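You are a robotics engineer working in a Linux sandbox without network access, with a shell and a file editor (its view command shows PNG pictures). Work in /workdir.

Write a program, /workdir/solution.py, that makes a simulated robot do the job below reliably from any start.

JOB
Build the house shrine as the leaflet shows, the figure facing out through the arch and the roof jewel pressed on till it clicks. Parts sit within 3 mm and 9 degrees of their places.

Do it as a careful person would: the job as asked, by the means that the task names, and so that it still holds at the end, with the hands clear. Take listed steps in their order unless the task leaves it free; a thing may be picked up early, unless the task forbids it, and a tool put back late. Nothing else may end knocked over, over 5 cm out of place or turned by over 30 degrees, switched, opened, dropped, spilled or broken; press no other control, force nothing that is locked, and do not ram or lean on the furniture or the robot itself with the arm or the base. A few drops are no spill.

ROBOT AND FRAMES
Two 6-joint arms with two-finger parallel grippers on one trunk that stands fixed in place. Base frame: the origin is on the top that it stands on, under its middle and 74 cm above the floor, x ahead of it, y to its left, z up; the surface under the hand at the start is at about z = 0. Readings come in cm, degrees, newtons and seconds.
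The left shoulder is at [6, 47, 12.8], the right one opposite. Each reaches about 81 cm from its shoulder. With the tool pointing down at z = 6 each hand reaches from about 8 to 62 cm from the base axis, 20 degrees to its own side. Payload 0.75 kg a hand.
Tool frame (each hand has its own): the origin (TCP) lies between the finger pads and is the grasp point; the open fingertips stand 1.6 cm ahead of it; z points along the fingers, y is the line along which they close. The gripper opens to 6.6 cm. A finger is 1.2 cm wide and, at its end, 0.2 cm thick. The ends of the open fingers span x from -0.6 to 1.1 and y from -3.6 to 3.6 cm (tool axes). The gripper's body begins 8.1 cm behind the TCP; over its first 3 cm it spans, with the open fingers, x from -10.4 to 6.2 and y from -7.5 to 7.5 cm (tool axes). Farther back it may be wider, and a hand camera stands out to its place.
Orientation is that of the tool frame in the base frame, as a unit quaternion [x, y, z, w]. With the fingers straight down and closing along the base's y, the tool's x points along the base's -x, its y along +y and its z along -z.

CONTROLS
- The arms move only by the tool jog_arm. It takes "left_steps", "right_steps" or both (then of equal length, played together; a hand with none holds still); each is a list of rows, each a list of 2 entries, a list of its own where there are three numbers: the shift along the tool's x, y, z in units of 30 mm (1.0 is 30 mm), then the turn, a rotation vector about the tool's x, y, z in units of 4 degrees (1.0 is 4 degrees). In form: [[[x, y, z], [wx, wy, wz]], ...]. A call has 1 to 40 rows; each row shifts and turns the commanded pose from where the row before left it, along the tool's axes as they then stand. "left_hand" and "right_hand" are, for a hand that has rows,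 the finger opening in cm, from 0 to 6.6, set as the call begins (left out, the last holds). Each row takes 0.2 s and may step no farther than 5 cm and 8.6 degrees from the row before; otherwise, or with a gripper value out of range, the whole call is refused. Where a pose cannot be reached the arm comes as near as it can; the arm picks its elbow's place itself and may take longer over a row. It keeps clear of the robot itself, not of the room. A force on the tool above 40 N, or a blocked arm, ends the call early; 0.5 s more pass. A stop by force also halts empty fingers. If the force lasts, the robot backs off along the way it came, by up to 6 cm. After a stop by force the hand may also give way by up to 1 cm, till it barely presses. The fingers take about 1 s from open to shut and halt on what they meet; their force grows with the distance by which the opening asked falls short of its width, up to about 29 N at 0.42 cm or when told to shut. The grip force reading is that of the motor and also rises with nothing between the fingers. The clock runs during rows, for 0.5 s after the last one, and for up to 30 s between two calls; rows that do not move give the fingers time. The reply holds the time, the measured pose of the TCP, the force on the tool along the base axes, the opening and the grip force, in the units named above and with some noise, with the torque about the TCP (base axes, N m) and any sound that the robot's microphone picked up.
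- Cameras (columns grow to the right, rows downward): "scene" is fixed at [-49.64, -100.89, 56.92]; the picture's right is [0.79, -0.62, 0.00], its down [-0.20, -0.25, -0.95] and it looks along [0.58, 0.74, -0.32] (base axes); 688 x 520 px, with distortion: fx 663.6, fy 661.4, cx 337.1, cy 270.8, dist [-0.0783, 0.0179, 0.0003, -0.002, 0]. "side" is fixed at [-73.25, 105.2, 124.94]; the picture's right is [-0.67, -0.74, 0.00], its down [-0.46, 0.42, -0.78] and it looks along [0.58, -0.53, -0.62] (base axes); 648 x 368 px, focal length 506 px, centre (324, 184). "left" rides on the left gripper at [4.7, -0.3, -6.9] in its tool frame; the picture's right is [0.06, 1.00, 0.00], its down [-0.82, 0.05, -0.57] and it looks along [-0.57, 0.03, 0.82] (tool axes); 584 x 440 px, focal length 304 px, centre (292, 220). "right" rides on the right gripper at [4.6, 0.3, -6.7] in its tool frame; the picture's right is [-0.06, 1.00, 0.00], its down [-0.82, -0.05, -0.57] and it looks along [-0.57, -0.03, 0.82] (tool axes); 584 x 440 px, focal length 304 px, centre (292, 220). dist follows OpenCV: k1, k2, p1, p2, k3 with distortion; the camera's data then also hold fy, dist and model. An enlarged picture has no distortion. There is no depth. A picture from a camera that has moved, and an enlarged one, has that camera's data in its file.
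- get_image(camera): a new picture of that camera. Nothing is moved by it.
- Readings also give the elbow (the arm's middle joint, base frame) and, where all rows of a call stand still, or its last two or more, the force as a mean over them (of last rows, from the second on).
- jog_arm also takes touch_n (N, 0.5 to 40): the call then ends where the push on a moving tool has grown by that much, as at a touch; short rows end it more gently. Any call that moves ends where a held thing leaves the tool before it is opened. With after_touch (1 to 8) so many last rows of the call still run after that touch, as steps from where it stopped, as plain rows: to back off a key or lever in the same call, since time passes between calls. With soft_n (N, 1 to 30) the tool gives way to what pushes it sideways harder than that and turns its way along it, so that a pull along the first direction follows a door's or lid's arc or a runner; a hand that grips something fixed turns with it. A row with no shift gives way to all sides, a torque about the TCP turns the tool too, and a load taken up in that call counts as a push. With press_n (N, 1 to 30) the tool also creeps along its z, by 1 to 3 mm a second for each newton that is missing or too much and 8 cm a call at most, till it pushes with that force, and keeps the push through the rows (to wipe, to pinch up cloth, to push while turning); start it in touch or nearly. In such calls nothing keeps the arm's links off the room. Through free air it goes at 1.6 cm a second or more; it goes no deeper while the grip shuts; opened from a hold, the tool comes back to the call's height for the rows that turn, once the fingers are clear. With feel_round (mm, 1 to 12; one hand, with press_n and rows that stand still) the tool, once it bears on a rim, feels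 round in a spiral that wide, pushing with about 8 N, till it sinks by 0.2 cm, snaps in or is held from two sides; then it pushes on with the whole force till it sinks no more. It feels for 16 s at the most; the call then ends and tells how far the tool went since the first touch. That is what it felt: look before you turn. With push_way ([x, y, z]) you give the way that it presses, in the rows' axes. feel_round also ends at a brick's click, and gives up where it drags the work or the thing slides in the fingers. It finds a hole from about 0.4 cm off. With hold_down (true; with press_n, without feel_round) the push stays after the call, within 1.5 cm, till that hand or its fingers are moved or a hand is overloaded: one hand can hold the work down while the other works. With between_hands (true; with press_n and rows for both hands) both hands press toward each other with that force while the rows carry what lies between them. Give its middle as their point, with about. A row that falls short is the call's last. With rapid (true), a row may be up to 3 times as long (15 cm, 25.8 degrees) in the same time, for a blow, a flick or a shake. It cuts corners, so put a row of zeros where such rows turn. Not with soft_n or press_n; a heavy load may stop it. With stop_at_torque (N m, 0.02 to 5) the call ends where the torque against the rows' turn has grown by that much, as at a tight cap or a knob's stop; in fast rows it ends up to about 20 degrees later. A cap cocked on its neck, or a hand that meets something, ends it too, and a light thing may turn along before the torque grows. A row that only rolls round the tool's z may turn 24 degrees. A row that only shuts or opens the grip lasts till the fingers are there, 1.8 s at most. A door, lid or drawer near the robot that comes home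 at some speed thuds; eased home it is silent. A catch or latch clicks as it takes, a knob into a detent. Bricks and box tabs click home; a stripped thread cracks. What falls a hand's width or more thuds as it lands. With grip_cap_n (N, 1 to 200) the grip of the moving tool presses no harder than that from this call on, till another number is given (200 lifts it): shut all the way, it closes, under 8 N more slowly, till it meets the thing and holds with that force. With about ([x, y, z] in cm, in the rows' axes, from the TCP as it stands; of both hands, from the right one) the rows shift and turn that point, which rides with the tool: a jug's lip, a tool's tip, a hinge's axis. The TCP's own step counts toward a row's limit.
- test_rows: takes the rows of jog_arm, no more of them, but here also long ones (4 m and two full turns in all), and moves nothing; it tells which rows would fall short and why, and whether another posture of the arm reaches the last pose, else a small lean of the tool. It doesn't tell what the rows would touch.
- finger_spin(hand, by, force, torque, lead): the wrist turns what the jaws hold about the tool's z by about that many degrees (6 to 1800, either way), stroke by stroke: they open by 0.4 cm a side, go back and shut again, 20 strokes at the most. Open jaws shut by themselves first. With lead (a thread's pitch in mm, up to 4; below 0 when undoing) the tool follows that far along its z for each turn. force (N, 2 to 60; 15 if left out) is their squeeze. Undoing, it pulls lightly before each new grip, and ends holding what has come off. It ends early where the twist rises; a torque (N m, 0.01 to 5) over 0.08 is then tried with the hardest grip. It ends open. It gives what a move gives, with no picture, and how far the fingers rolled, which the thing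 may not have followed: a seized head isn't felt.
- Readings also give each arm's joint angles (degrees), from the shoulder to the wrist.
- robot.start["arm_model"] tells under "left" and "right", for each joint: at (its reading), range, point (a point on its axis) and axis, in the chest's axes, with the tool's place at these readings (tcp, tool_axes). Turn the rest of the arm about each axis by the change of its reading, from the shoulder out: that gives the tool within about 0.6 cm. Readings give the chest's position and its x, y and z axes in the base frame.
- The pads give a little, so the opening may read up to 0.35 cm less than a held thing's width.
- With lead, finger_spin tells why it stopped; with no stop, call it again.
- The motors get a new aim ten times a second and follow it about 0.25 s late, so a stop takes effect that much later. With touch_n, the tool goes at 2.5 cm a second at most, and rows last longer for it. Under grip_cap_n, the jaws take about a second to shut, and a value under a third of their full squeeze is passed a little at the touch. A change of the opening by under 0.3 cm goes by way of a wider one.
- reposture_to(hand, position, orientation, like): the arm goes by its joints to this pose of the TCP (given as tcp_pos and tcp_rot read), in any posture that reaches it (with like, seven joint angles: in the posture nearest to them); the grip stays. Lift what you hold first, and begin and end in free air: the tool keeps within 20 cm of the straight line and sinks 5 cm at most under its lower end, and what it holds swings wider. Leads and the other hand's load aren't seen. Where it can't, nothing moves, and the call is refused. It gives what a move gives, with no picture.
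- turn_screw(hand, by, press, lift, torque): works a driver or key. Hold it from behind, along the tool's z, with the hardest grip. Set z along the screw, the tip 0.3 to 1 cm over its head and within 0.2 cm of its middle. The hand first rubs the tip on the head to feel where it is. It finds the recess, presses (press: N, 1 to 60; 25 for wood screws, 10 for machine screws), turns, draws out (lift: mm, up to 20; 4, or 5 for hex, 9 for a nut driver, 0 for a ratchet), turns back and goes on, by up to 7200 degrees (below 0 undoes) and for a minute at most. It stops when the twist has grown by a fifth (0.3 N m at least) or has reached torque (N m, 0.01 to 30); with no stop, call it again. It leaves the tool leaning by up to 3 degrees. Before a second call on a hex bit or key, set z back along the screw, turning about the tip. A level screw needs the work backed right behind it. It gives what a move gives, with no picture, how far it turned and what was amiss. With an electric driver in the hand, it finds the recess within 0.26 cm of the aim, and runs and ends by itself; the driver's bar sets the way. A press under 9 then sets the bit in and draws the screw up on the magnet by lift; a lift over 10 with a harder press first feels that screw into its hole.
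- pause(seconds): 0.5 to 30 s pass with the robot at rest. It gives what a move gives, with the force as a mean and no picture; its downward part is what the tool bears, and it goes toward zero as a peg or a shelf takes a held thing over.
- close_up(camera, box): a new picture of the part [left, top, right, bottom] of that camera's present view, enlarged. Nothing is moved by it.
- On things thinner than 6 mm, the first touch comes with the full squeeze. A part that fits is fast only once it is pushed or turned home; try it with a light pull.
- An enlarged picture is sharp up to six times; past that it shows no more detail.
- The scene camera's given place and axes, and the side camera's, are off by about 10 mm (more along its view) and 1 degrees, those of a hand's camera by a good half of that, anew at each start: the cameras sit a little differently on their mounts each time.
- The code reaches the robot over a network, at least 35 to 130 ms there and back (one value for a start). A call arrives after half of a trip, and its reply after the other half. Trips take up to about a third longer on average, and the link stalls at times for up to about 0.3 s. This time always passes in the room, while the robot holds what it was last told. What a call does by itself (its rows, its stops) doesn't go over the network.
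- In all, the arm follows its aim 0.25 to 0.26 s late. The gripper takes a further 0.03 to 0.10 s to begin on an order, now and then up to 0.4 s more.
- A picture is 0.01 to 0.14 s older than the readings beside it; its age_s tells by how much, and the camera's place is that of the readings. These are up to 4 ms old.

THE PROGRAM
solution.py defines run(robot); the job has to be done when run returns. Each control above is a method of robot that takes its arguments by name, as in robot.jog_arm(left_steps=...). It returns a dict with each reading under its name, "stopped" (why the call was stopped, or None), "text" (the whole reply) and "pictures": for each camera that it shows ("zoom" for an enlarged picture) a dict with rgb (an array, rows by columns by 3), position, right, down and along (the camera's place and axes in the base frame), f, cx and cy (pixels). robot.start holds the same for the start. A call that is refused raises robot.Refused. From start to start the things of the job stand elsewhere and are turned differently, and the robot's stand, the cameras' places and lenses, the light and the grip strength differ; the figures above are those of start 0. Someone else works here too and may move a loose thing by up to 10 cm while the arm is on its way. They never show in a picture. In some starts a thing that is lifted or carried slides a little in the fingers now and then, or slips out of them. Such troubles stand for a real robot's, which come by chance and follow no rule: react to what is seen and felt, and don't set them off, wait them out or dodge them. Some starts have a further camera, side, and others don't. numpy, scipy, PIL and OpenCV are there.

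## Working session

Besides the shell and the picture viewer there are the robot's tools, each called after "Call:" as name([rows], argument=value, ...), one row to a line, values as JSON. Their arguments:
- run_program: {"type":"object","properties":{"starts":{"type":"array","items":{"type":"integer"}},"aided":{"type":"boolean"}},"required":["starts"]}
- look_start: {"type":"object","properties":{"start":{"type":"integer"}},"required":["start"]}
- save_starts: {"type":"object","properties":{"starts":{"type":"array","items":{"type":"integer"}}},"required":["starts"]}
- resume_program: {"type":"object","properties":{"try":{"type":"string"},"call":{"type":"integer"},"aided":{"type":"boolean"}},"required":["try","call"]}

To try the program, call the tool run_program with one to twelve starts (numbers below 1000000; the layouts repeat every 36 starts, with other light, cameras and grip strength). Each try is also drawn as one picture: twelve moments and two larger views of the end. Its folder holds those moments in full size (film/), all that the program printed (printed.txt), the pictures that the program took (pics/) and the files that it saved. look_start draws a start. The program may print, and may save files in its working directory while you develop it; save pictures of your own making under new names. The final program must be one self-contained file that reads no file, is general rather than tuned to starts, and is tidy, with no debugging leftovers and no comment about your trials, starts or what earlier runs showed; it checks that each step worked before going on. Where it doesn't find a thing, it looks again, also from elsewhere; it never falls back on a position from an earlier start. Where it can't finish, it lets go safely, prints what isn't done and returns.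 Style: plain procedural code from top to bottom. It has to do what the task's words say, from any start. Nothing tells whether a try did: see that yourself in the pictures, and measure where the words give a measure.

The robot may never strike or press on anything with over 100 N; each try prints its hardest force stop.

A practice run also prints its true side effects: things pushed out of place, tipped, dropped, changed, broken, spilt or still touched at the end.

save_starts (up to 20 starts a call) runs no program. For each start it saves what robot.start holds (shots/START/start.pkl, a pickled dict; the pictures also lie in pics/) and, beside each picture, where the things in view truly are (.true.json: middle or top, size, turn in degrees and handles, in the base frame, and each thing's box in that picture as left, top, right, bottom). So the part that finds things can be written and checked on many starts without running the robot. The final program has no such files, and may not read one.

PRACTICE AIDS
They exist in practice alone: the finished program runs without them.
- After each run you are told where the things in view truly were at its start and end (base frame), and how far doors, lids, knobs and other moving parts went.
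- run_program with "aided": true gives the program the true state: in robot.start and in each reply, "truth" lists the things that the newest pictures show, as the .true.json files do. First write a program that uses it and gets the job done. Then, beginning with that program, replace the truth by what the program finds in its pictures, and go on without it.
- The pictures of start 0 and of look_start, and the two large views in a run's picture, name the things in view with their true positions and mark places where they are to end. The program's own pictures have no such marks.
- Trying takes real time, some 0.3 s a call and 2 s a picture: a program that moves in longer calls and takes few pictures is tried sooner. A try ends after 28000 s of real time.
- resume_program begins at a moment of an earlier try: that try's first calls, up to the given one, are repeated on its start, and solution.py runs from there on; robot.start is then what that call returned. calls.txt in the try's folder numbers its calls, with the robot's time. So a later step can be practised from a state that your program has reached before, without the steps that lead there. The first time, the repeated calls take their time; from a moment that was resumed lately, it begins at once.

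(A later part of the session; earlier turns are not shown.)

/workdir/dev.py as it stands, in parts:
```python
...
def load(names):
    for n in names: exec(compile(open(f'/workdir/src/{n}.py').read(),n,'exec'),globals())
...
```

```bash
cd /workdir; cat src/c_vision.py src/d_models.py
```

```text
# ---------------------------------------------------------------- fitting models to pictures

COLOURS = dict(table=(125, 122, 116), red=(175, 55, 45), pit=(95, 25, 22), gold=(200, 150, 45), tan=(175, 145, 95),
               brown=(52, 40, 38), robe=(120, 52, 32), slate=(58, 58, 62), black=(32, 30, 30))
STUFFS = list(COLOURS)
KINDS = np.array([3, 0, 0, 1, 1, 2, 0, 2, 2])
OPPONENT = np.array([[0.25, 0.25, 0.25], [1.0, -1.0, 0.0], [0.4, 0.4, -0.8]], np.float32)
SHADES = np.array([COLOURS[s] for s in STUFFS]) @ OPPONENT.T


def project(view, points):
    c = (np.asarray(points, float) - view['T'][:3, 3]) @ view['T'][:3, :3]
    return c[..., :2] / np.maximum(c[..., 2:], 0.3) * view['f'] + view['c']


def rays(view, pixels):
    d = (np.asarray(pixels, float) - view['c']) / view['f']
    return np.concatenate([d, np.ones(d.shape[:-1] + (1,))], -1) @ view['T'][:3, :3].T


def on_level(view, pixels, z):
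    d = rays(view, pixels)
    return view['T'][:3, 3] + d * (z - view['T'][2, 3]) / np.minimum(d[..., 2:], -1e-3)


def cast(view, pixels, scene):
    """What each pixel shows of the scene, a list of (model, pose): depth, entry, material, normal."""
    d = rays(view, pixels)
    depth, owner = np.full(len(d), 1e3), np.full(len(d), -1)
    stuff, normal = np.zeros(len(d), int), np.zeros((len(d), 3))
    for n, (model, T) in enumerate(scene):
        eye = apply(inv(T), view['T'][:3, 3])
        for piece in model:
            uv = project(view, apply(T, piece['points']))
            near = np.flatnonzero(np.all((pixels >= uv.min(0)) & (pixels <= uv.max(0)), axis=1))
            if not len(near):
                continue
            N = piece['planes'][:, :3]
            rate = d[near] @ T[:3, :3] @ N.T
            t = -(N @ eye + piece['planes'][:, 3]) / np.where(np.abs(rate) < 1e-9, 1e-9, rate)
            entry = np.where(rate < 0, t, -1e9)
            first = entry.max(1)
            hit = (first < np.where(rate >= 0, t, 1e9).min(1)) & (first > 0) & (first < depth[near])
            i = near[hit]
            depth[i], owner[i], stuff[i] = first[hit], n, STUFFS.index(piece['stuff'])
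            normal[i] = N[entry.argmax(1)[hit]] @ T[:3, :3].T
    return depth, owner, stuff, normal


def outline(view, model, T, others=(), spacing=5.0):
    """Points along the model's visible edges, with their picture normals and the colour step expected there."""
    eye = apply(inv(T), view['T'][:3, 3])
    ends, source = [], []
    for n, piece in enumerate(model):
        front = piece['planes'][:, :3] @ eye + piece['planes'][:, 3] > 0
        e = piece['edges']
        e = e[(front[e[:, 2]] != front[e[:, 3]]) | (front[e[:, 2]] & piece['sharp'])]
        ends.append(piece['points'][e[:, :2]])
        source.append(np.c_[np.full(len(e), n), e[:, :2]])
    ends, source = np.concatenate(ends), np.concatenate(source)
    uv = project(view, apply(T, ends))
    length = np.linalg.norm(uv[:, 1] - uv[:, 0], axis=1)
    count = np.diff(np.r_[0, np.round(np.cumsum(np.minimum(length, 1500) / spacing))]).astype(int)
    edge = np.repeat(np.arange(len(ends)), count)
    t = (np.arange(len(edge)) - np.repeat(np.cumsum(count) - count, count) + 0.5) / count[edge]
    points = ends[edge, 0] + t[:, None] * (ends[edge, 1] - ends[edge, 0])
    across = unit(uv[edge, 1] - uv[edge, 0])[:, ::-1] * (1, -1)
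    world = apply(T, points)
    at = project(view, world)
    far = (world - view['T'][:3, 3]) @ view['T'][:3, 2]
    keep = np.flatnonzero(np.all((at > 4) & (at < np.array(view['img'].shape[1::-1]) - 5), axis=1) & (far > 1))
    points, across, at, far, edge, t = (a[keep] for a in (points, across, at, far, edge, t))
    scene = [(model, T)] + list(others)
    depth, owner, stuff, normal = (a.reshape((4, len(at)) + a.shape[1:]) for a in cast(
        view, np.concatenate([at + k * across for k in (-0.4, 0.4, -3, 3)]), scene))
    hidden = (depth[:2] < far - 0.25).any(0) | ((owner > 0) & (depth < far - 0.25)).any(0)
    own = ((owner[:2] == 0) & (np.abs(depth[:2] - far) < 0.6)).any(0)
    differs = (stuff[0] != stuff[1]) | (np.sum(normal[0] * normal[1], axis=1) < 0.7)
    keep = ~hidden & own & differs
    step, kinds = SHADES[stuff[1]] - SHADES[stuff[0]], KINDS[stuff[:2].T]
    return dict(points=points[keep], across=across[keep], step=step[keep], kinds=kinds[keep], source=source[edge][keep], t=t[keep])


def layer(view, blur):
    """The picture in opponent colours, smoothed."""
    if blur not in view['layers']:
        view['layers'][blur] = cv2.GaussianBlur(view['img'].astype(np.float32) @ OPPONENT.T, (0, 0), blur)
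    return view['layers'][blur]


def sample(image, pixels):
    pixels = (pixels - 0.5).astype(np.float32)
    return cv2.remap(image, pixels[..., 0], pixels[..., 1], cv2.INTER_LINEAR, borderMode=cv2.BORDER_REPLICATE)


def edge_strength(view, marks, at, reach):
    """How much each place along each normal looks like the expected edge, from 0 to 1."""
    stride = max(0.5, reach / 16)
    offsets = np.arange(-reach - stride, reach + 1.5 * stride, stride)
    line = at[:, None] + offsets[None, :, None] * marks['across'][:, None]
    image = layer(view, 0.8 if stride < 1 else 1.5)
    side = marks['across'][:, None, ::-1] * (1.5, -1.5)
    profile = (sample(image, line) + sample(image, line + side) + sample(image, line - side)) / 3
    slope = (profile[:, 2:] - profile[:, :-2]) / (2 * stride) / (profile[:, :, 0].mean(1) + 25)[:, None, None]
    known = np.linalg.norm(marks['step'], axis=1) > 1
    size = np.linalg.norm(slope, axis=2)
    agree = np.einsum('nsk,nk->ns', slope, unit(marks['step'])) / (size + 1e-6)
    raw = size * np.where(known[:, None], np.clip(0.25 + 1.25 * agree, 0.1, 1), 0.7)
    return offsets[1:-1], raw


def match(view, marks, T, reach):
    """For each mark, the offset of the likeliest edge within reach, and a weight."""
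    at = project(view, apply(T, marks['points']))
    offsets, raw = edge_strength(view, marks, at, reach)
    peak = np.zeros(raw.shape, bool)
    peak[:, 1:-1] = (raw[:, 1:-1] >= raw[:, :-2]) & (raw[:, 1:-1] > raw[:, 2:])
    score = peak * raw / (raw + 0.05) * np.exp(-0.5 * (offsets / (0.8 * reach)) ** 2)
    i, k = np.arange(len(at)), np.clip(score.argmax(1), 1, len(offsets) - 2)
    a, b, c = raw[i, k - 1], raw[i, k], raw[i, k + 1]
    offset = offsets[k] + np.clip(0.5 * (a - c) / np.minimum(a - 2 * b + c, -1e-9), -1, 1) * (offsets[1] - offsets[0])
    weight = peak[i, k] * np.clip((b - 0.008) / 0.03, 0, 1)
    return at + offset[:, None] * marks['across'], weight


def pixel_rates(view, points, across, centre):
    """How far points move along their picture normals for a shift of their body and a turn about centre."""
    R = view['T'][:3, :3]
    c = (points - view['T'][:3, 3]) @ R
    g = np.c_[across, -np.sum(across * c[:, :2], axis=1) / c[:, 2]] * (view['f'] / c[:, 2:]) @ R.T
    return np.c_[g, np.cross(points - centre, g)]


def spread(shift, turn, axes=None):
    """The information matrix of a pose known to so many cm and degrees along and about the axes."""
    A = np.kron(np.eye(2), np.eye(3) if axes is None else axes)
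    sigma = np.r_[np.broadcast_to(shift, 3), np.radians(np.broadcast_to(turn, 3))]
    return A @ np.diag(sigma ** -2.0) @ A.T


def fit(views, model, guess, prior, others=(), reaches=(10, 6, 4, 2.5, 2.5), start=None):
    """Refine a model's pose on the edges of the views. Gives the pose, the share of edges found, and the information."""
    T, H, share = (guess if start is None else start), prior, 0.0
    for reach in reaches:
        found = []
        for view in views:
            marks = outline(view, model, T, list(others) + view['hand'])
            if len(marks['t']) > 5:
                found.append((view, marks) + match(view, marks, T, reach))
        if not found:
            return T, 0.0, prior
        for _ in range(4):
            H, g, good, total = prior.copy(), prior @ between(T, guess), 0.0, 0
            for view, marks, target, weight in found:
                points = apply(T, marks['points'])
                miss = np.sum((target - project(view, points)) * marks['across'], axis=1)
                J = pixel_rates(view, points, marks['across'], T[:3, 3])
                w = weight / (1 + (miss / (0.25 * reach)) ** 2) ** 2 / (1.0 + 0.02 * len(miss))
                H += J.T @ (J * w[:, None])
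                g += J.T @ (w * miss)
                good += np.sum(weight * (np.abs(miss) < 1.5))
                total += len(miss)
            T, share = nudge(T, np.linalg.solve(H, g)), good / total
    return T, share, H


def ramp(x, low, high):
    return np.clip((x - low) / (high - low), 0, 1)


def tints(view, blur=0.0):
    """How reddish, yellowish, dark and plain each pixel is."""
    key = ('tints', blur)
    if key not in view['layers']:
        if blur:
            view['layers'][key] = cv2.GaussianBlur(tints(view), (0, 0), blur)
        else:
            r, g, b = np.moveaxis(cv2.GaussianBlur(view['img'].astype(np.float32), (0, 0), 0.7) / view['white'], 2, 0)
            warm, sunny = (r - g) / (r + g + 0.25), (g - b) / (g + b + 0.25)
            lit = ramp(r, 0.36, 0.5)
            red = ramp(warm, 0.08, 0.16) * ramp(warm - 0.8 * sunny, -0.02, 0.04) * lit
            yellow = ramp(sunny, 0.05, 0.11) * (lit - red)
            dark = ramp(-(r + g + b) / 3, -0.66, -0.46) * (1 - red - yellow)
            view['layers'][key] = np.dstack([red, yellow, dark, 1 - red - yellow - dark]).astype(np.float32)
    return view['layers'][key]


def agreement(view, marks, T, steps, width):
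    """For each step of the pose, how well the tints on both sides of the outline suit the model."""
    use = np.flatnonzero(marks['kinds'][:, 0] != marks['kinds'][:, 1])
    use = use[::1 + len(use) // 140]
    if not len(use):
        return np.zeros(len(steps))
    arms = marks['points'][use] @ T[:3, :3].T
    turns = Rotation.from_rotvec(steps[:, 3:]).as_matrix()
    at = project(view, arms @ turns.transpose(0, 2, 1) + (T[:3, 3] + steps[:, :3])[:, None])
    image, across = tints(view, round(width * 0.5, 1)), marks['across'][use] * width
    wanted = np.eye(4)[marks['kinds'][use]] * (1, 1, 1, 0)
    change = sample(image, at + across) - sample(image, at - across)
    inside = np.all((at > 0) & (at < view['img'].shape[1::-1]), axis=2)
    wanted = wanted[:, 1] - wanted[:, 0]
    return np.mean(inside * np.einsum('hnk,nk->hn', change, wanted) / np.abs(wanted).sum(1), axis=1)


def search(views, model, guess, prior, others=(), widths=(6, 4, 2.5, 2)):
    """The pose near the guess whose outline best suits the tints, and how well (about 0 to 1)."""
    dice = np.random.default_rng(0)
    root = np.linalg.cholesky(np.linalg.inv(prior)).T
    steps, T, best = dice.normal(size=(2500, 6)) @ root * 1.2, guess, 0.0
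    for n, width in enumerate(widths):
        here = between(guess, T)
        score = np.mean([agreement(v, outline(v, model, T, list(others) + v['hand']), T, steps - here, width)
                         for v in views], axis=0)
        order = np.argsort(0.004 * np.sum(steps @ prior * steps, axis=1) - score)[:20]
        T, best, elite = nudge(guess, steps[order[0]]), score[order[0]], steps[order]
        steps = np.r_[elite, np.repeat(elite, 40, axis=0) + dice.normal(size=(800, 6)) @ root * 0.35 * 0.55 ** n]
    return T, best


def locate(views, model, guess, prior, others=()):
    """Search, then fit: the pose, the share of its edges found, and the information."""
    start, _ = search(views, model, guess, prior, others)
    return fit(views, model, guess, prior, others, (6, 4, 3, 2.5), start)


# ---------------------------------------------------------------- shapes of the gripper and of the kit

def fingers(gap, whole=True):
    """The fingers in the tool frame; their tapered ends alone, or with the part next to the camera."""
    pieces = []
    for s in (-1, 1):
        ends = [(x, s * (gap / 2 + y), 1.6) for x in (-0.223, 0.77) for y in (0.0, 0.165)]
        ends += [(x, s * (gap / 2 + y), -3.0) for x in (-1.787, 1.721) for y in (0.412, 2.075)]
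        pieces.append(solid(ends, 'black', False))
        if whole:
            roots = [(x, s * (gap / 2 + y), z) for x0, x1, y0, y1, z in
                     ((-1.8, 1.7, 0.4, 2.1, -2.9), (-2.6, 2.45, 0.45, 2.5, -4.2), (-2.6, 2.45, 0.5, 2.9, -5.6))
                     for x in (x0, x1) for y in (y0, y1)]
            pieces.append(solid(roots, 'black', False))
    return pieces
```

```bash
cd /workdir; cat dev.py; cat mont.py; cat exp/e1.py; cat /tmp/f.py; cat /tmp/g.py
```

```text
import pickle,glob,os,json
def load(names):
    for n in names: exec(compile(open(f'/workdir/src/{n}.py').read(),n,'exec'),globals())
load([os.path.basename(f)[:-3] for f in sorted(glob.glob('/workdir/src/*.py'))])
from mont import mont,lab
np.set_printoptions(precision=2,suppress=True,linewidth=170)
def white(im):
    a=im[:200].reshape(-1,3).astype(np.float32);k=(a.max(1)-a.min(1)<.25*a.mean(1))&(a.mean(1)>60)&(a.mean(1)<200)
    return np.median(a[k],0) if k.sum()>500 else np.float32([125,122,116])
def mkview(p,hand=(),w=None):
    R=np.c_[p['right'],p['down'],p['along']];U,_,V=np.linalg.svd(R)
    return dict(T=pose(p['position'],U@V),f=p['f'],c=np.array([p['cx'],p['cy']]),img=p['rgb'],layers={},hand=list(hand),white=white(p['rgb']) if w is None else w)
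def draw(view,model,T,others=(),im=None,col=(0,255,0),k=1,spacing=4):
    if im is None: im=cv2.resize(view['img'][...,::-1],None,fx=k,fy=k,interpolation=cv2.INTER_CUBIC)
    m=outline(view,model,T,list(others)+view['hand'],spacing)
    for u in project(view,apply(T,m['points']))*k-.5:
        if 0<=u[0]<im.shape[1]-1 and 0<=u[1]<im.shape[0]-1: im[int(round(u[1])),int(round(u[0]))]=col
    return im
def fit_dims(build,P,free,views,poses,reaches=(8,5,3,2.5,2),prior=None,others=None,sig=.5):
    "joint fit of dimensions and one pose per view"
    P=dict(P);P0=dict(P);poses=list(poses);G=list(poses);prior=spread(2,8) if prior is None else prior
    nf=len(free)
    for reach in reaches:
        M=build(P);dM=[build({**P,k:P[k]+1e-3}) for k in free]
        n=nf+6*len(views);H=np.zeros((n,n));g=np.zeros(n);info=[]
        for i,k in enumerate(free): H[i,i]+=1/sig**2; g[i]+=(P0[k]-P[k])/sig**2
        for v,view in enumerate(views):
            T=poses[v];m=outline(view,M,T,view['hand']+(others(v,T) if others else []),4);tg,w=match(view,m,T,reach)
            pts=apply(T,m['points']);miss=np.sum((tg-project(view,pts))*m['across'],1)
            Jp=pixel_rates(view,pts,m['across'],T[:3,3])
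            J=np.zeros((len(miss),n));J[:,nf+6*v:nf+6*v+6]=Jp
            for i,Mi in enumerate(dM):
                p=np.array([Mi[s[0]]['points'][s[1]]*(1-t)+Mi[s[0]]['points'][s[2]]*t for s,t in zip(m['source'],m['t'])])
                J[:,i]=np.sum(((p-m['points'])/1e-3)@T[:3,:3].T*Jp[:,:3],1)
            ww=w/(1+(miss/(.4*reach))**2)**2/4
            H+=J.T@(J*ww[:,None]);g+=J.T@(ww*miss)
            s=slice(nf+6*v,nf+6*v+6);H[s,s]+=prior;g[s]+=prior@between(T,G[v])
            info.append(round(float(np.mean(w*(abs(miss)<1.5))),2))
        x=np.linalg.solve(H,g)
        for i,k in enumerate(free): P[k]+=x[i]
        poses=[nudge(T,x[nf+6*v:nf+6*v+6]) for v,T in enumerate(poses)]
    sd=np.sqrt(np.diag(np.linalg.inv(H)))
    print({k:f'{P[k]:.3f}({sd[i]:.3f})' for i,k in enumerate(free)},info)
    return P,poses
def pnp(view,obj,pix):
    K=np.array([[view['f'],0,view['c'][0]],[0,view['f'],view['c'][1]],[0,0,1]])
    ok,r,t=cv2.solvePnP(np.array(obj,float),np.array(pix,float),K,None,flags=cv2.SOLVEPNP_SQPNP)
    return view['T']@pose(t.ravel(),from_vec(r.ravel()))
def search2d(view,model,T,radius=40,others=()):
    m=outline(view,model,T,list(others)+view['hand']);at=project(view,apply(T,m['points']))
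    off,raw=edge_strength(view,m,at,radius*1.45);raw=raw/(raw+.05)
    g=np.arange(-radius,radius+1,2.);S=np.stack(np.meshgrid(g,g),-1).reshape(-1,2)
    k=np.clip(np.round((S@m['across'].T-off[0])/(off[1]-off[0])).astype(int),0,len(off)-1)
    s=S[raw[np.arange(len(at)),k].mean(1).argmax()]
    c=apply(T,m['points']).mean(0);r=from_vec(np.cross(unit(c-view['T'][:3,3]),unit(rays(view,project(view,c)+s))))
    e=view['T'][:3,3];return pose(e-r@e,r)@T
def fit_dims2(build,P,free,groups,poses,prior,reaches=(8,5,3,2.5,2),sig=.5,guess=None,others=None):
    "groups: list of lists of views sharing one pose; build(P,view)"
    P=dict(P);P0=dict(P);poses=list(poses);G=list(guess or poses);nf=len(free)
    for reach in reaches:
        n=nf+6*len(groups);H=np.zeros((n,n));g=np.zeros(n);info=[]
        for i,k in enumerate(free): H[i,i]+=1/sig**2; g[i]+=(P0[k]-P[k])/sig**2
        for v,grp in enumerate(groups):
            T=poses[v];s=slice(nf+6*v,nf+6*v+6);H[s,s]+=prior;g[s]+=prior@between(T,G[v]);sh=[]
            for view in grp:
                M=build(P,view);dM=[build({**P,k:P[k]+1e-3},view) for k in free]
                m=outline(view,M,T,view['hand']+(others(view,T) if others else []),4)
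                if len(m['t'])<3: continue
                tg,w=match(view,m,T,reach)
                pts=apply(T,m['points']);miss=np.sum((tg-project(view,pts))*m['across'],1)
                Jp=pixel_rates(view,pts,m['across'],T[:3,3])
                J=np.zeros((len(miss),n));J[:,s]=Jp
                for i,Mi in enumerate(dM):
                    p=np.array([Mi[s_[0]]['points'][s_[1]]*(1-t)+Mi[s_[0]]['points'][s_[2]]*t for s_,t in zip(m['source'],m['t'])])
                    J[:,i]=np.sum(((p-m['points'])/1e-3)@T[:3,:3].T*Jp[:,:3],1)
                ww=w/(1+(miss/(.4*reach))**2)**2/4
                H+=J.T@(J*ww[:,None]);g+=J.T@(ww*miss);sh.append(np.mean(w*(abs(miss)<1.5)))
            info.append(round(float(np.mean(sh)),2))
        x=np.linalg.solve(H,g)
        for i,k in enumerate(free): P[k]+=x[i]
        poses=[nudge(T,x[nf+6*v:nf+6*v+6]) for v,T in enumerate(poses)]
    sd=np.sqrt(np.diag(np.linalg.inv(H)))
    print(' '.join(f'{k}={P[k]:.3f}({sd[i]:.3f})' for i,k in enumerate(free)),info)
    return P,poses
def readT(r,h): return pose(r[h+'_tcp_pos'],Rotation.from_quat(r[h+'_tcp_rot']).as_matrix())
DEG=np.array([1,1,1,57.296,57.296,57.296])
MOUNT0={h:pose((4.7,-0.28*s,-6.85),Rotation.from_euler('ZYZ',[176.55*s,35.1,-90],degrees=True).as_matrix()) for h,s in SIDE.items()}
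def fit_mount(ls,h):
    "ls: log entries; returns camera pose in tool frame"
    T=None
    vs=[]
    for l in ls:
        v=mkview(l['pic']);v['T']=np.eye(4);v['img']=v['img'][:265];vs.append((v,l['r'][h+'_finger_gap']))
    F=[solid(apply(inv(MOUNT0[h]),p['points']),'black',False) for p in fingers(vs[0][1],False)]
    T,s,_=locate([v for v,g in vs],F,np.eye(4),spread((.4,.4,.8),.5))
    return MOUNT0[h]@inv(T),s
import cv2,numpy as np,pickle,sys
def mont(ims,cols=3,out='/tmp/a.png',scale=1):
    ims=list(ims)
    while len(ims)%cols: ims.append(ims[0]*0)
    a=np.vstack([np.hstack(ims[i:i+cols]) for i in range(0,len(ims),cols)])
    cv2.imwrite(out,cv2.resize(a,None,fx=scale,fy=scale,interpolation=cv2.INTER_AREA))
def lab(im,t):
    im=np.ascontiguousarray(im);cv2.putText(im,str(t),(4,16),0,.55,(0,255,0),2);return im
if __name__=='__main__':
    L=pickle.load(open(sys.argv[1]+'/log.pkl','rb'))
    idx=eval(sys.argv[2])
    mont([lab(cv2.rotate(L[i]['pic']['rgb'][...,::-1],cv2.ROTATE_180),f"{i} {L[i]['tag']}") for i in idx],int(sys.argv[3]),scale=float(sys.argv[4]))
import pickle
def run(robot):
    r=robot.start; cmd={h:pose(r[h+'_tcp_pos'],Rotation.from_quat(r[h+'_tcp_rot']).as_matrix()) for h in SIDE}
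    Q={h:inverse(h,cmd[h]) for h in SIDE}; log=[]; L=[]; st={}
    def goq(tg,hold=0,**kw):
        n=1
        for h,q in tg.items(): n=max(n,int(np.abs(q-Q[h]).max()/3)+1)
        rows={}
        for h,q in tg.items():
            rows[h]=[]
            for i in range(1,n+1):
                T=forward(h,Q[h]+(q-Q[h])*i/n);d=inv(cmd[h])@T;cmd[h]=T
                rows[h].append([(d[:3,3]/3).tolist(),(np.degrees(to_vec(d[:3,:3]))/4).tolist()])
            rows[h]+=[[[0,0,0],[0,0,0]]]*hold;Q[h]=q.copy()
        for k in range(0,n+hold,40):
            st['r']=r=robot.jog_arm(**{h+'_steps':rows[h][k:k+40] for h in tg},**kw)
            if r['stopped']: print('STOP',r['stopped'])
        return {k:v for k,v in r.items() if k not in('pictures','text','truth')}
    def snap(h,tag,box=None):
        r=robot.get_image(camera=h) if box is None else robot.close_up(camera=h,box=box)
        log.append(dict(tag=tag,h=h,pic=r['pictures'][h if box is None else 'zoom'],r={k:v for k,v in st['r'].items() if k not in('pictures','text','truth')},q=Q[h].copy()))
    home={h:inverse(h,pose((25,25*SIDE[h],26),aim(-40*SIDE[h]))) for h in SIDE}
    goq(home,2)
    for d in [.3]*8+[-.3]*16+[.3]*10+[0]*3:
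        r=goq({h:Q[h]+d for h in SIDE},0 if d else 15);L.append(({h:Q[h].copy() for h in SIDE},r))
    B=[t for t in robot.start['truth'] if t['name']=='shrine base'][0]
    rng=np.random.default_rng(1)
    for h in SIDE:
        k=0
        while k<16:
            yaw=rng.uniform(-180,180);tilt=rng.uniform(-25,35);R=aim(yaw,tilt)@rot('x',rng.uniform(-15,15))
            d=R@rot('y',-rng.uniform(14,22))@[0,0,1]
            T=pose(np.array(B['centre'])-d*rng.uniform(26,38)-R@[4.7,0,-6.8],R);q=inverse(h,T)
            if slack(q)<0 or T[2,3]<20 or T[0,3]<14 or abs(q[3])>70: continue
            if min(forward(h,Q[h]+(q-Q[h])*t)[2,3] for t in np.linspace(0,1,9))<19: continue
            k+=1;goq({h:q},3);snap(h,'cal')
        goq({h:home[h]})
        goq({h:inverse(h,pose((36,30*SIDE[h],30),aim(0,55)))},3)
        for g in (6.6,4,2,.5,0):
            goq({h:Q[h]},7,**{h+'_hand':g});snap(h,f'gap{g}')
            if g in(6.6,2): snap(h,f'gap{g}z',[160,110,424,309])
        goq({h:home[h]},**{h+'_hand':6.6})
    pickle.dump(log,open('log.pkl','wb'));pickle.dump((L,B),open('L.pkl','wb'))
from dev import *
import time
def build(P,view=None):
    h=P['h']
    M=[box(7.5,9.8,0,P['hp'],'black'),box(P['a'],P['b'],P['hp'],h,'red')]
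    M+=[box(P['hole'],P['hole'],h-.01,h+.003,'pit',i*P['s'],P['yc']+j*P['s']) for i in(-1,1) for j in(-1,1)]
    M+=[turned([(P[r],h-.01),(P[r],h+.003)],'pit',x,P['yf']) for r,x in(('rc',-P['xc']),('rb',0),('rc',P['xc']))]
    M+=[box(P['sl'],P['sw'],h-.01,h+.003,'pit',0,P['ys'])]
    M+=[stack([(P['pg'],P['pg'],h),(P['pg'],P['pg'],P['pz']),(P['pt'],P['pt'],3.3)],'tan',0,P['yp'])]
    return M
P=dict(h=2.2,hp=1.,a=7.1,b=9.4,hole=.53,s=4.5,yc=3,rc=1.25,rb=1.35,xc=5,yf=-6.9,sl=1.1,sw=.27,ys=5.7,pg=.45,pz=3.,pt=.33,yp=2.7)
M=build(P);out=[];t0=time.time()
for s in (0,1,15,23,29,33):
    L=pickle.load(open(f'runs/009_start{s}/log.pkl','rb'));B=pickle.load(open(f'runs/009_start{s}/L.pkl','rb'))[1]
    TB=flat(*B['centre'][:2],0,B['yaw'])
    for h in SIDE:
        ls=[l for l in L if l['h']==h and l['tag']=='cal']
        mt,sh=fit_mount(ls[:4],h);w=np.median([white(l['pic']['rgb']) for l in ls],0).astype(np.float32);shs=[]
        for l in ls:
            v=mkview(l['pic'],w=w);r=l['r'];Tr=pose(r[h+'_tcp_pos'],v['T'][:3,:3]@MOUNT0[h][:3,:3].T)
            v['T']=Tr@mt;v['hand']=[(fingers(r[h+'_finger_gap']),Tr)]
            T,q,H=locate([v],M,TB,spread(1.2,2.5));shs.append(q)
            out.append(dict(s=s,h=h,v=v,T=T,q=q,Tr=Tr,TB=TB,mt=mt,cmd=l['q'],r=r));v['layers']={}
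        print(s,h,between(MOUNT0[h],mt)*DEG,round(sh,2),np.array(shs),round(time.time()-t0))
good=[o for o in out if o['q']>.7][::3]
P,_=fit_dims2(build,P,list(P),[[o['v']] for o in good],[o['T'] for o in good],spread(2,5),(4,3,2.5,2,2))
M=build(P)
for o in out:
    o['T'],o['q'],o['H']=fit([o['v']],M,o['T'],spread(2,5),reaches=(4,3,2,2));o['v']['layers']={}
    o['true']=o['TB']@inv(o['T'])@o['Tr'];o['v']=None
pickle.dump(out,open('/tmp/cal.pkl','wb'))
from dev import *
from scipy.optimize import least_squares
out=pickle.load(open('/tmp/cal.pkl','rb'))
def grav(h,q):
    T,ax,pt=chain(h,q)
    ms=[(0.8,(pt[1]+pt[2])/2,2),(0.85,(pt[2]+pt[3])/2,3),(0.9,pt[3]+T[:3,2]*8,5)]
    return np.array([sum(m*9.81*ax[j]@np.cross(c-pt[j],[0,0,-1])/100 for m,c,k in ms if j<k) for j in range(6)])
for s in (0,1,15,23,29,33):
  O=[o for o in out if o['s']==s and o['q']>.8]
  prev={}
  for o in O:
    o['qr']=inverse(o['h'],o['Tr']);o['g']=grav(o['h'],o['qr']);o['dir']=np.sign(o['cmd']-prev.get(o['h'],o['cmd']));prev[o['h']]=o['cmd']
    o['C']=inv(o['T'])@o['Tr']@o['mt']
  for mode in (0,1,2):
    def pred(x,o):
        y=x[3+27*(o['h']=='right'):][:27]
        q=o['qr']+y[:6]+(mode>0)*y[12:18]*o['g']+(mode>1)*y[18:24]*o['dir']
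        C=nudge(forward(o['h'],q),np.r_[y[24:27],0,0,0])@nudge(o['mt'],y[6:12]/DEG)
        return C,nudge(o['TB'],np.array([x[0],x[1],0,0,0,x[2]/57.3]))
    def err(x,o):
        C,B=pred(x,o);return between(B,C@inv(o['C']))
    def res(x):
        r=[err(x,o)*DEG/[.05,.05,.08,.2,.2,.1] for o in O]
        sg=np.r_[np.full(6,5),.1,.1,.1,.3,.3,.3,np.full(6,.5),np.full(6,.3),.1,.1,.1]
        return np.r_[np.ravel(r),x[:3]/[.05,.05,.3],x[3:]/np.r_[sg,sg]]
    x=least_squares(res,np.zeros(57)).x
    e=np.array([err(x,o)*DEG for o in O])
    print(s,mode,'res',e.std(0)*[10,10,10,1,1,1])
    if mode==2:
        for k in(3,30): print('   off',x[k:k+6],'mt',x[k+6:k+12],'sag',x[k+13:k+17],'bl',x[k+18:k+24],x[k+24:k+27])
print(O[0]['g'],O[0]['qr'])
```

View /workdir/start0/pics/000_scene.png

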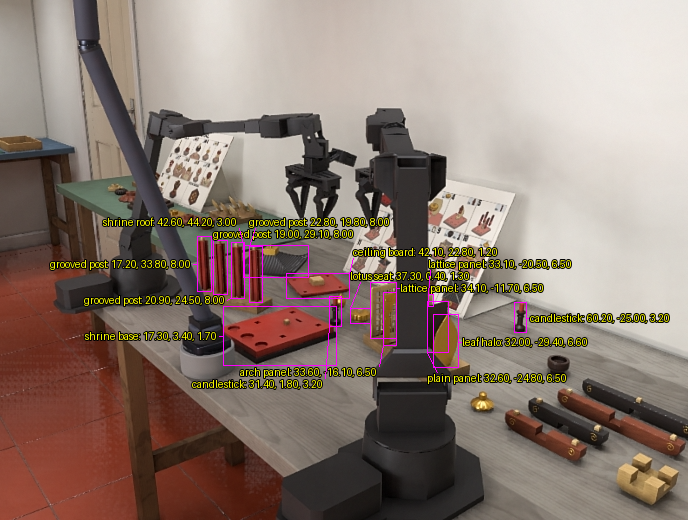

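```bash
cd /workdir; python3 mont.py runs/008_start0 "range(0,24)" 4 0.6; cp /tmp/a.png /tmp/a1.png; python3 -c "
import pickle
L=pickle.load(open('runs/008_start0/log.pkl','rb'));print(len(L));print([(i,l['tag'],l['pic']['rgb'].shape) for i,l in enumerate(L)])"; ls start0 start0/pics; ls shots/0 shots/0/pics
```

```text
39
[(0, 'figtop', (440, 584, 3)), (1, 'figtopz', (440, 584, 3)), (2, 'figside', (440, 584, 3)), (3, 'figsidez', (440, 584, 3)), (4, 'figside2', (440, 584, 3)), (5, 'figside2z', (440, 584, 3)), (6, 'lotustop', (440, 584, 3)), (7, 'lotustopz', (440, 584, 3)), (8, 'racktop', (440, 584, 3)), (9, 'racktopz', (440, 584, 3)), (10, 'halo', (440, 584, 3)), (11, 'haloz', (440, 584, 3)), (12, 'rackside', (440, 584, 3)), (13, 'racksidez', (440, 584, 3)), (14, 'bowlside', (440, 584, 3)), (15, 'bowlsidez', (440, 584, 3)), (16, 'bowltop', (440, 584, 3)), (17, 'bowltopz', (440, 584, 3)), (18, 'lidside', (440, 584, 3)), (19, 'lidsidez', (440, 584, 3)), (20, 'lidtop', (440, 584, 3)), (21, 'lidtopz', (440, 584, 3)), (22, 'small', (440, 584, 3)), (23, 'smallz', (440, 584, 3)), (24, 'smallz', (440, 584, 3)), (25, 'posttop', (440, 584, 3)), (26, 'posttopz', (440, 584, 3)), (27, 'posttopz', (440, 584, 3)), (28, 'postside', (440, 584, 3)), (29, 'postsidez', (440, 584, 3)), (30, 'ceiltop', (440, 584, 3)), (31, 'ceiltopz', (440, 584, 3)), (32, 'ceilside', (440, 584, 3)), (33, 'ceilsidez', (440, 584, 3)), (34, 'rooftop', (440, 584, 3)), (35, 'rooftopz', (440, 584, 3)), (36, 'roofside', (440, 584, 3)), (37, 'roofsidez', (440, 584, 3)), (38, 'roofsidez', (440, 584, 3))]
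start0:
pics

start0/pics:
000_left.json
000_left.png
000_right.json
000_right.png
000_scene.json
000_scene.png
000_side.json
000_side.png
shots/0:
pics
start.pkl

shots/0/pics:
000_left.json
000_left.png
000_left.true.json
000_right.json
000_right.png
000_right.true.json
000_scene.json
000_scene.png
000_scene.true.json
000_side.json
000_side.png
000_side.true.json
```

```bash
cd /workdir; python3 mont.py runs/008_start0 "[2,3,5,9,10,11,12,13,22,23,24,26]" 3 0.9; cp /tmp/a.png /tmp/a1.png; python3 mont.py runs/008_start0 "[25,27,28,29,30,31,33,34,35,36,37,38]" 3 0.9
```

```text
(no output)
```

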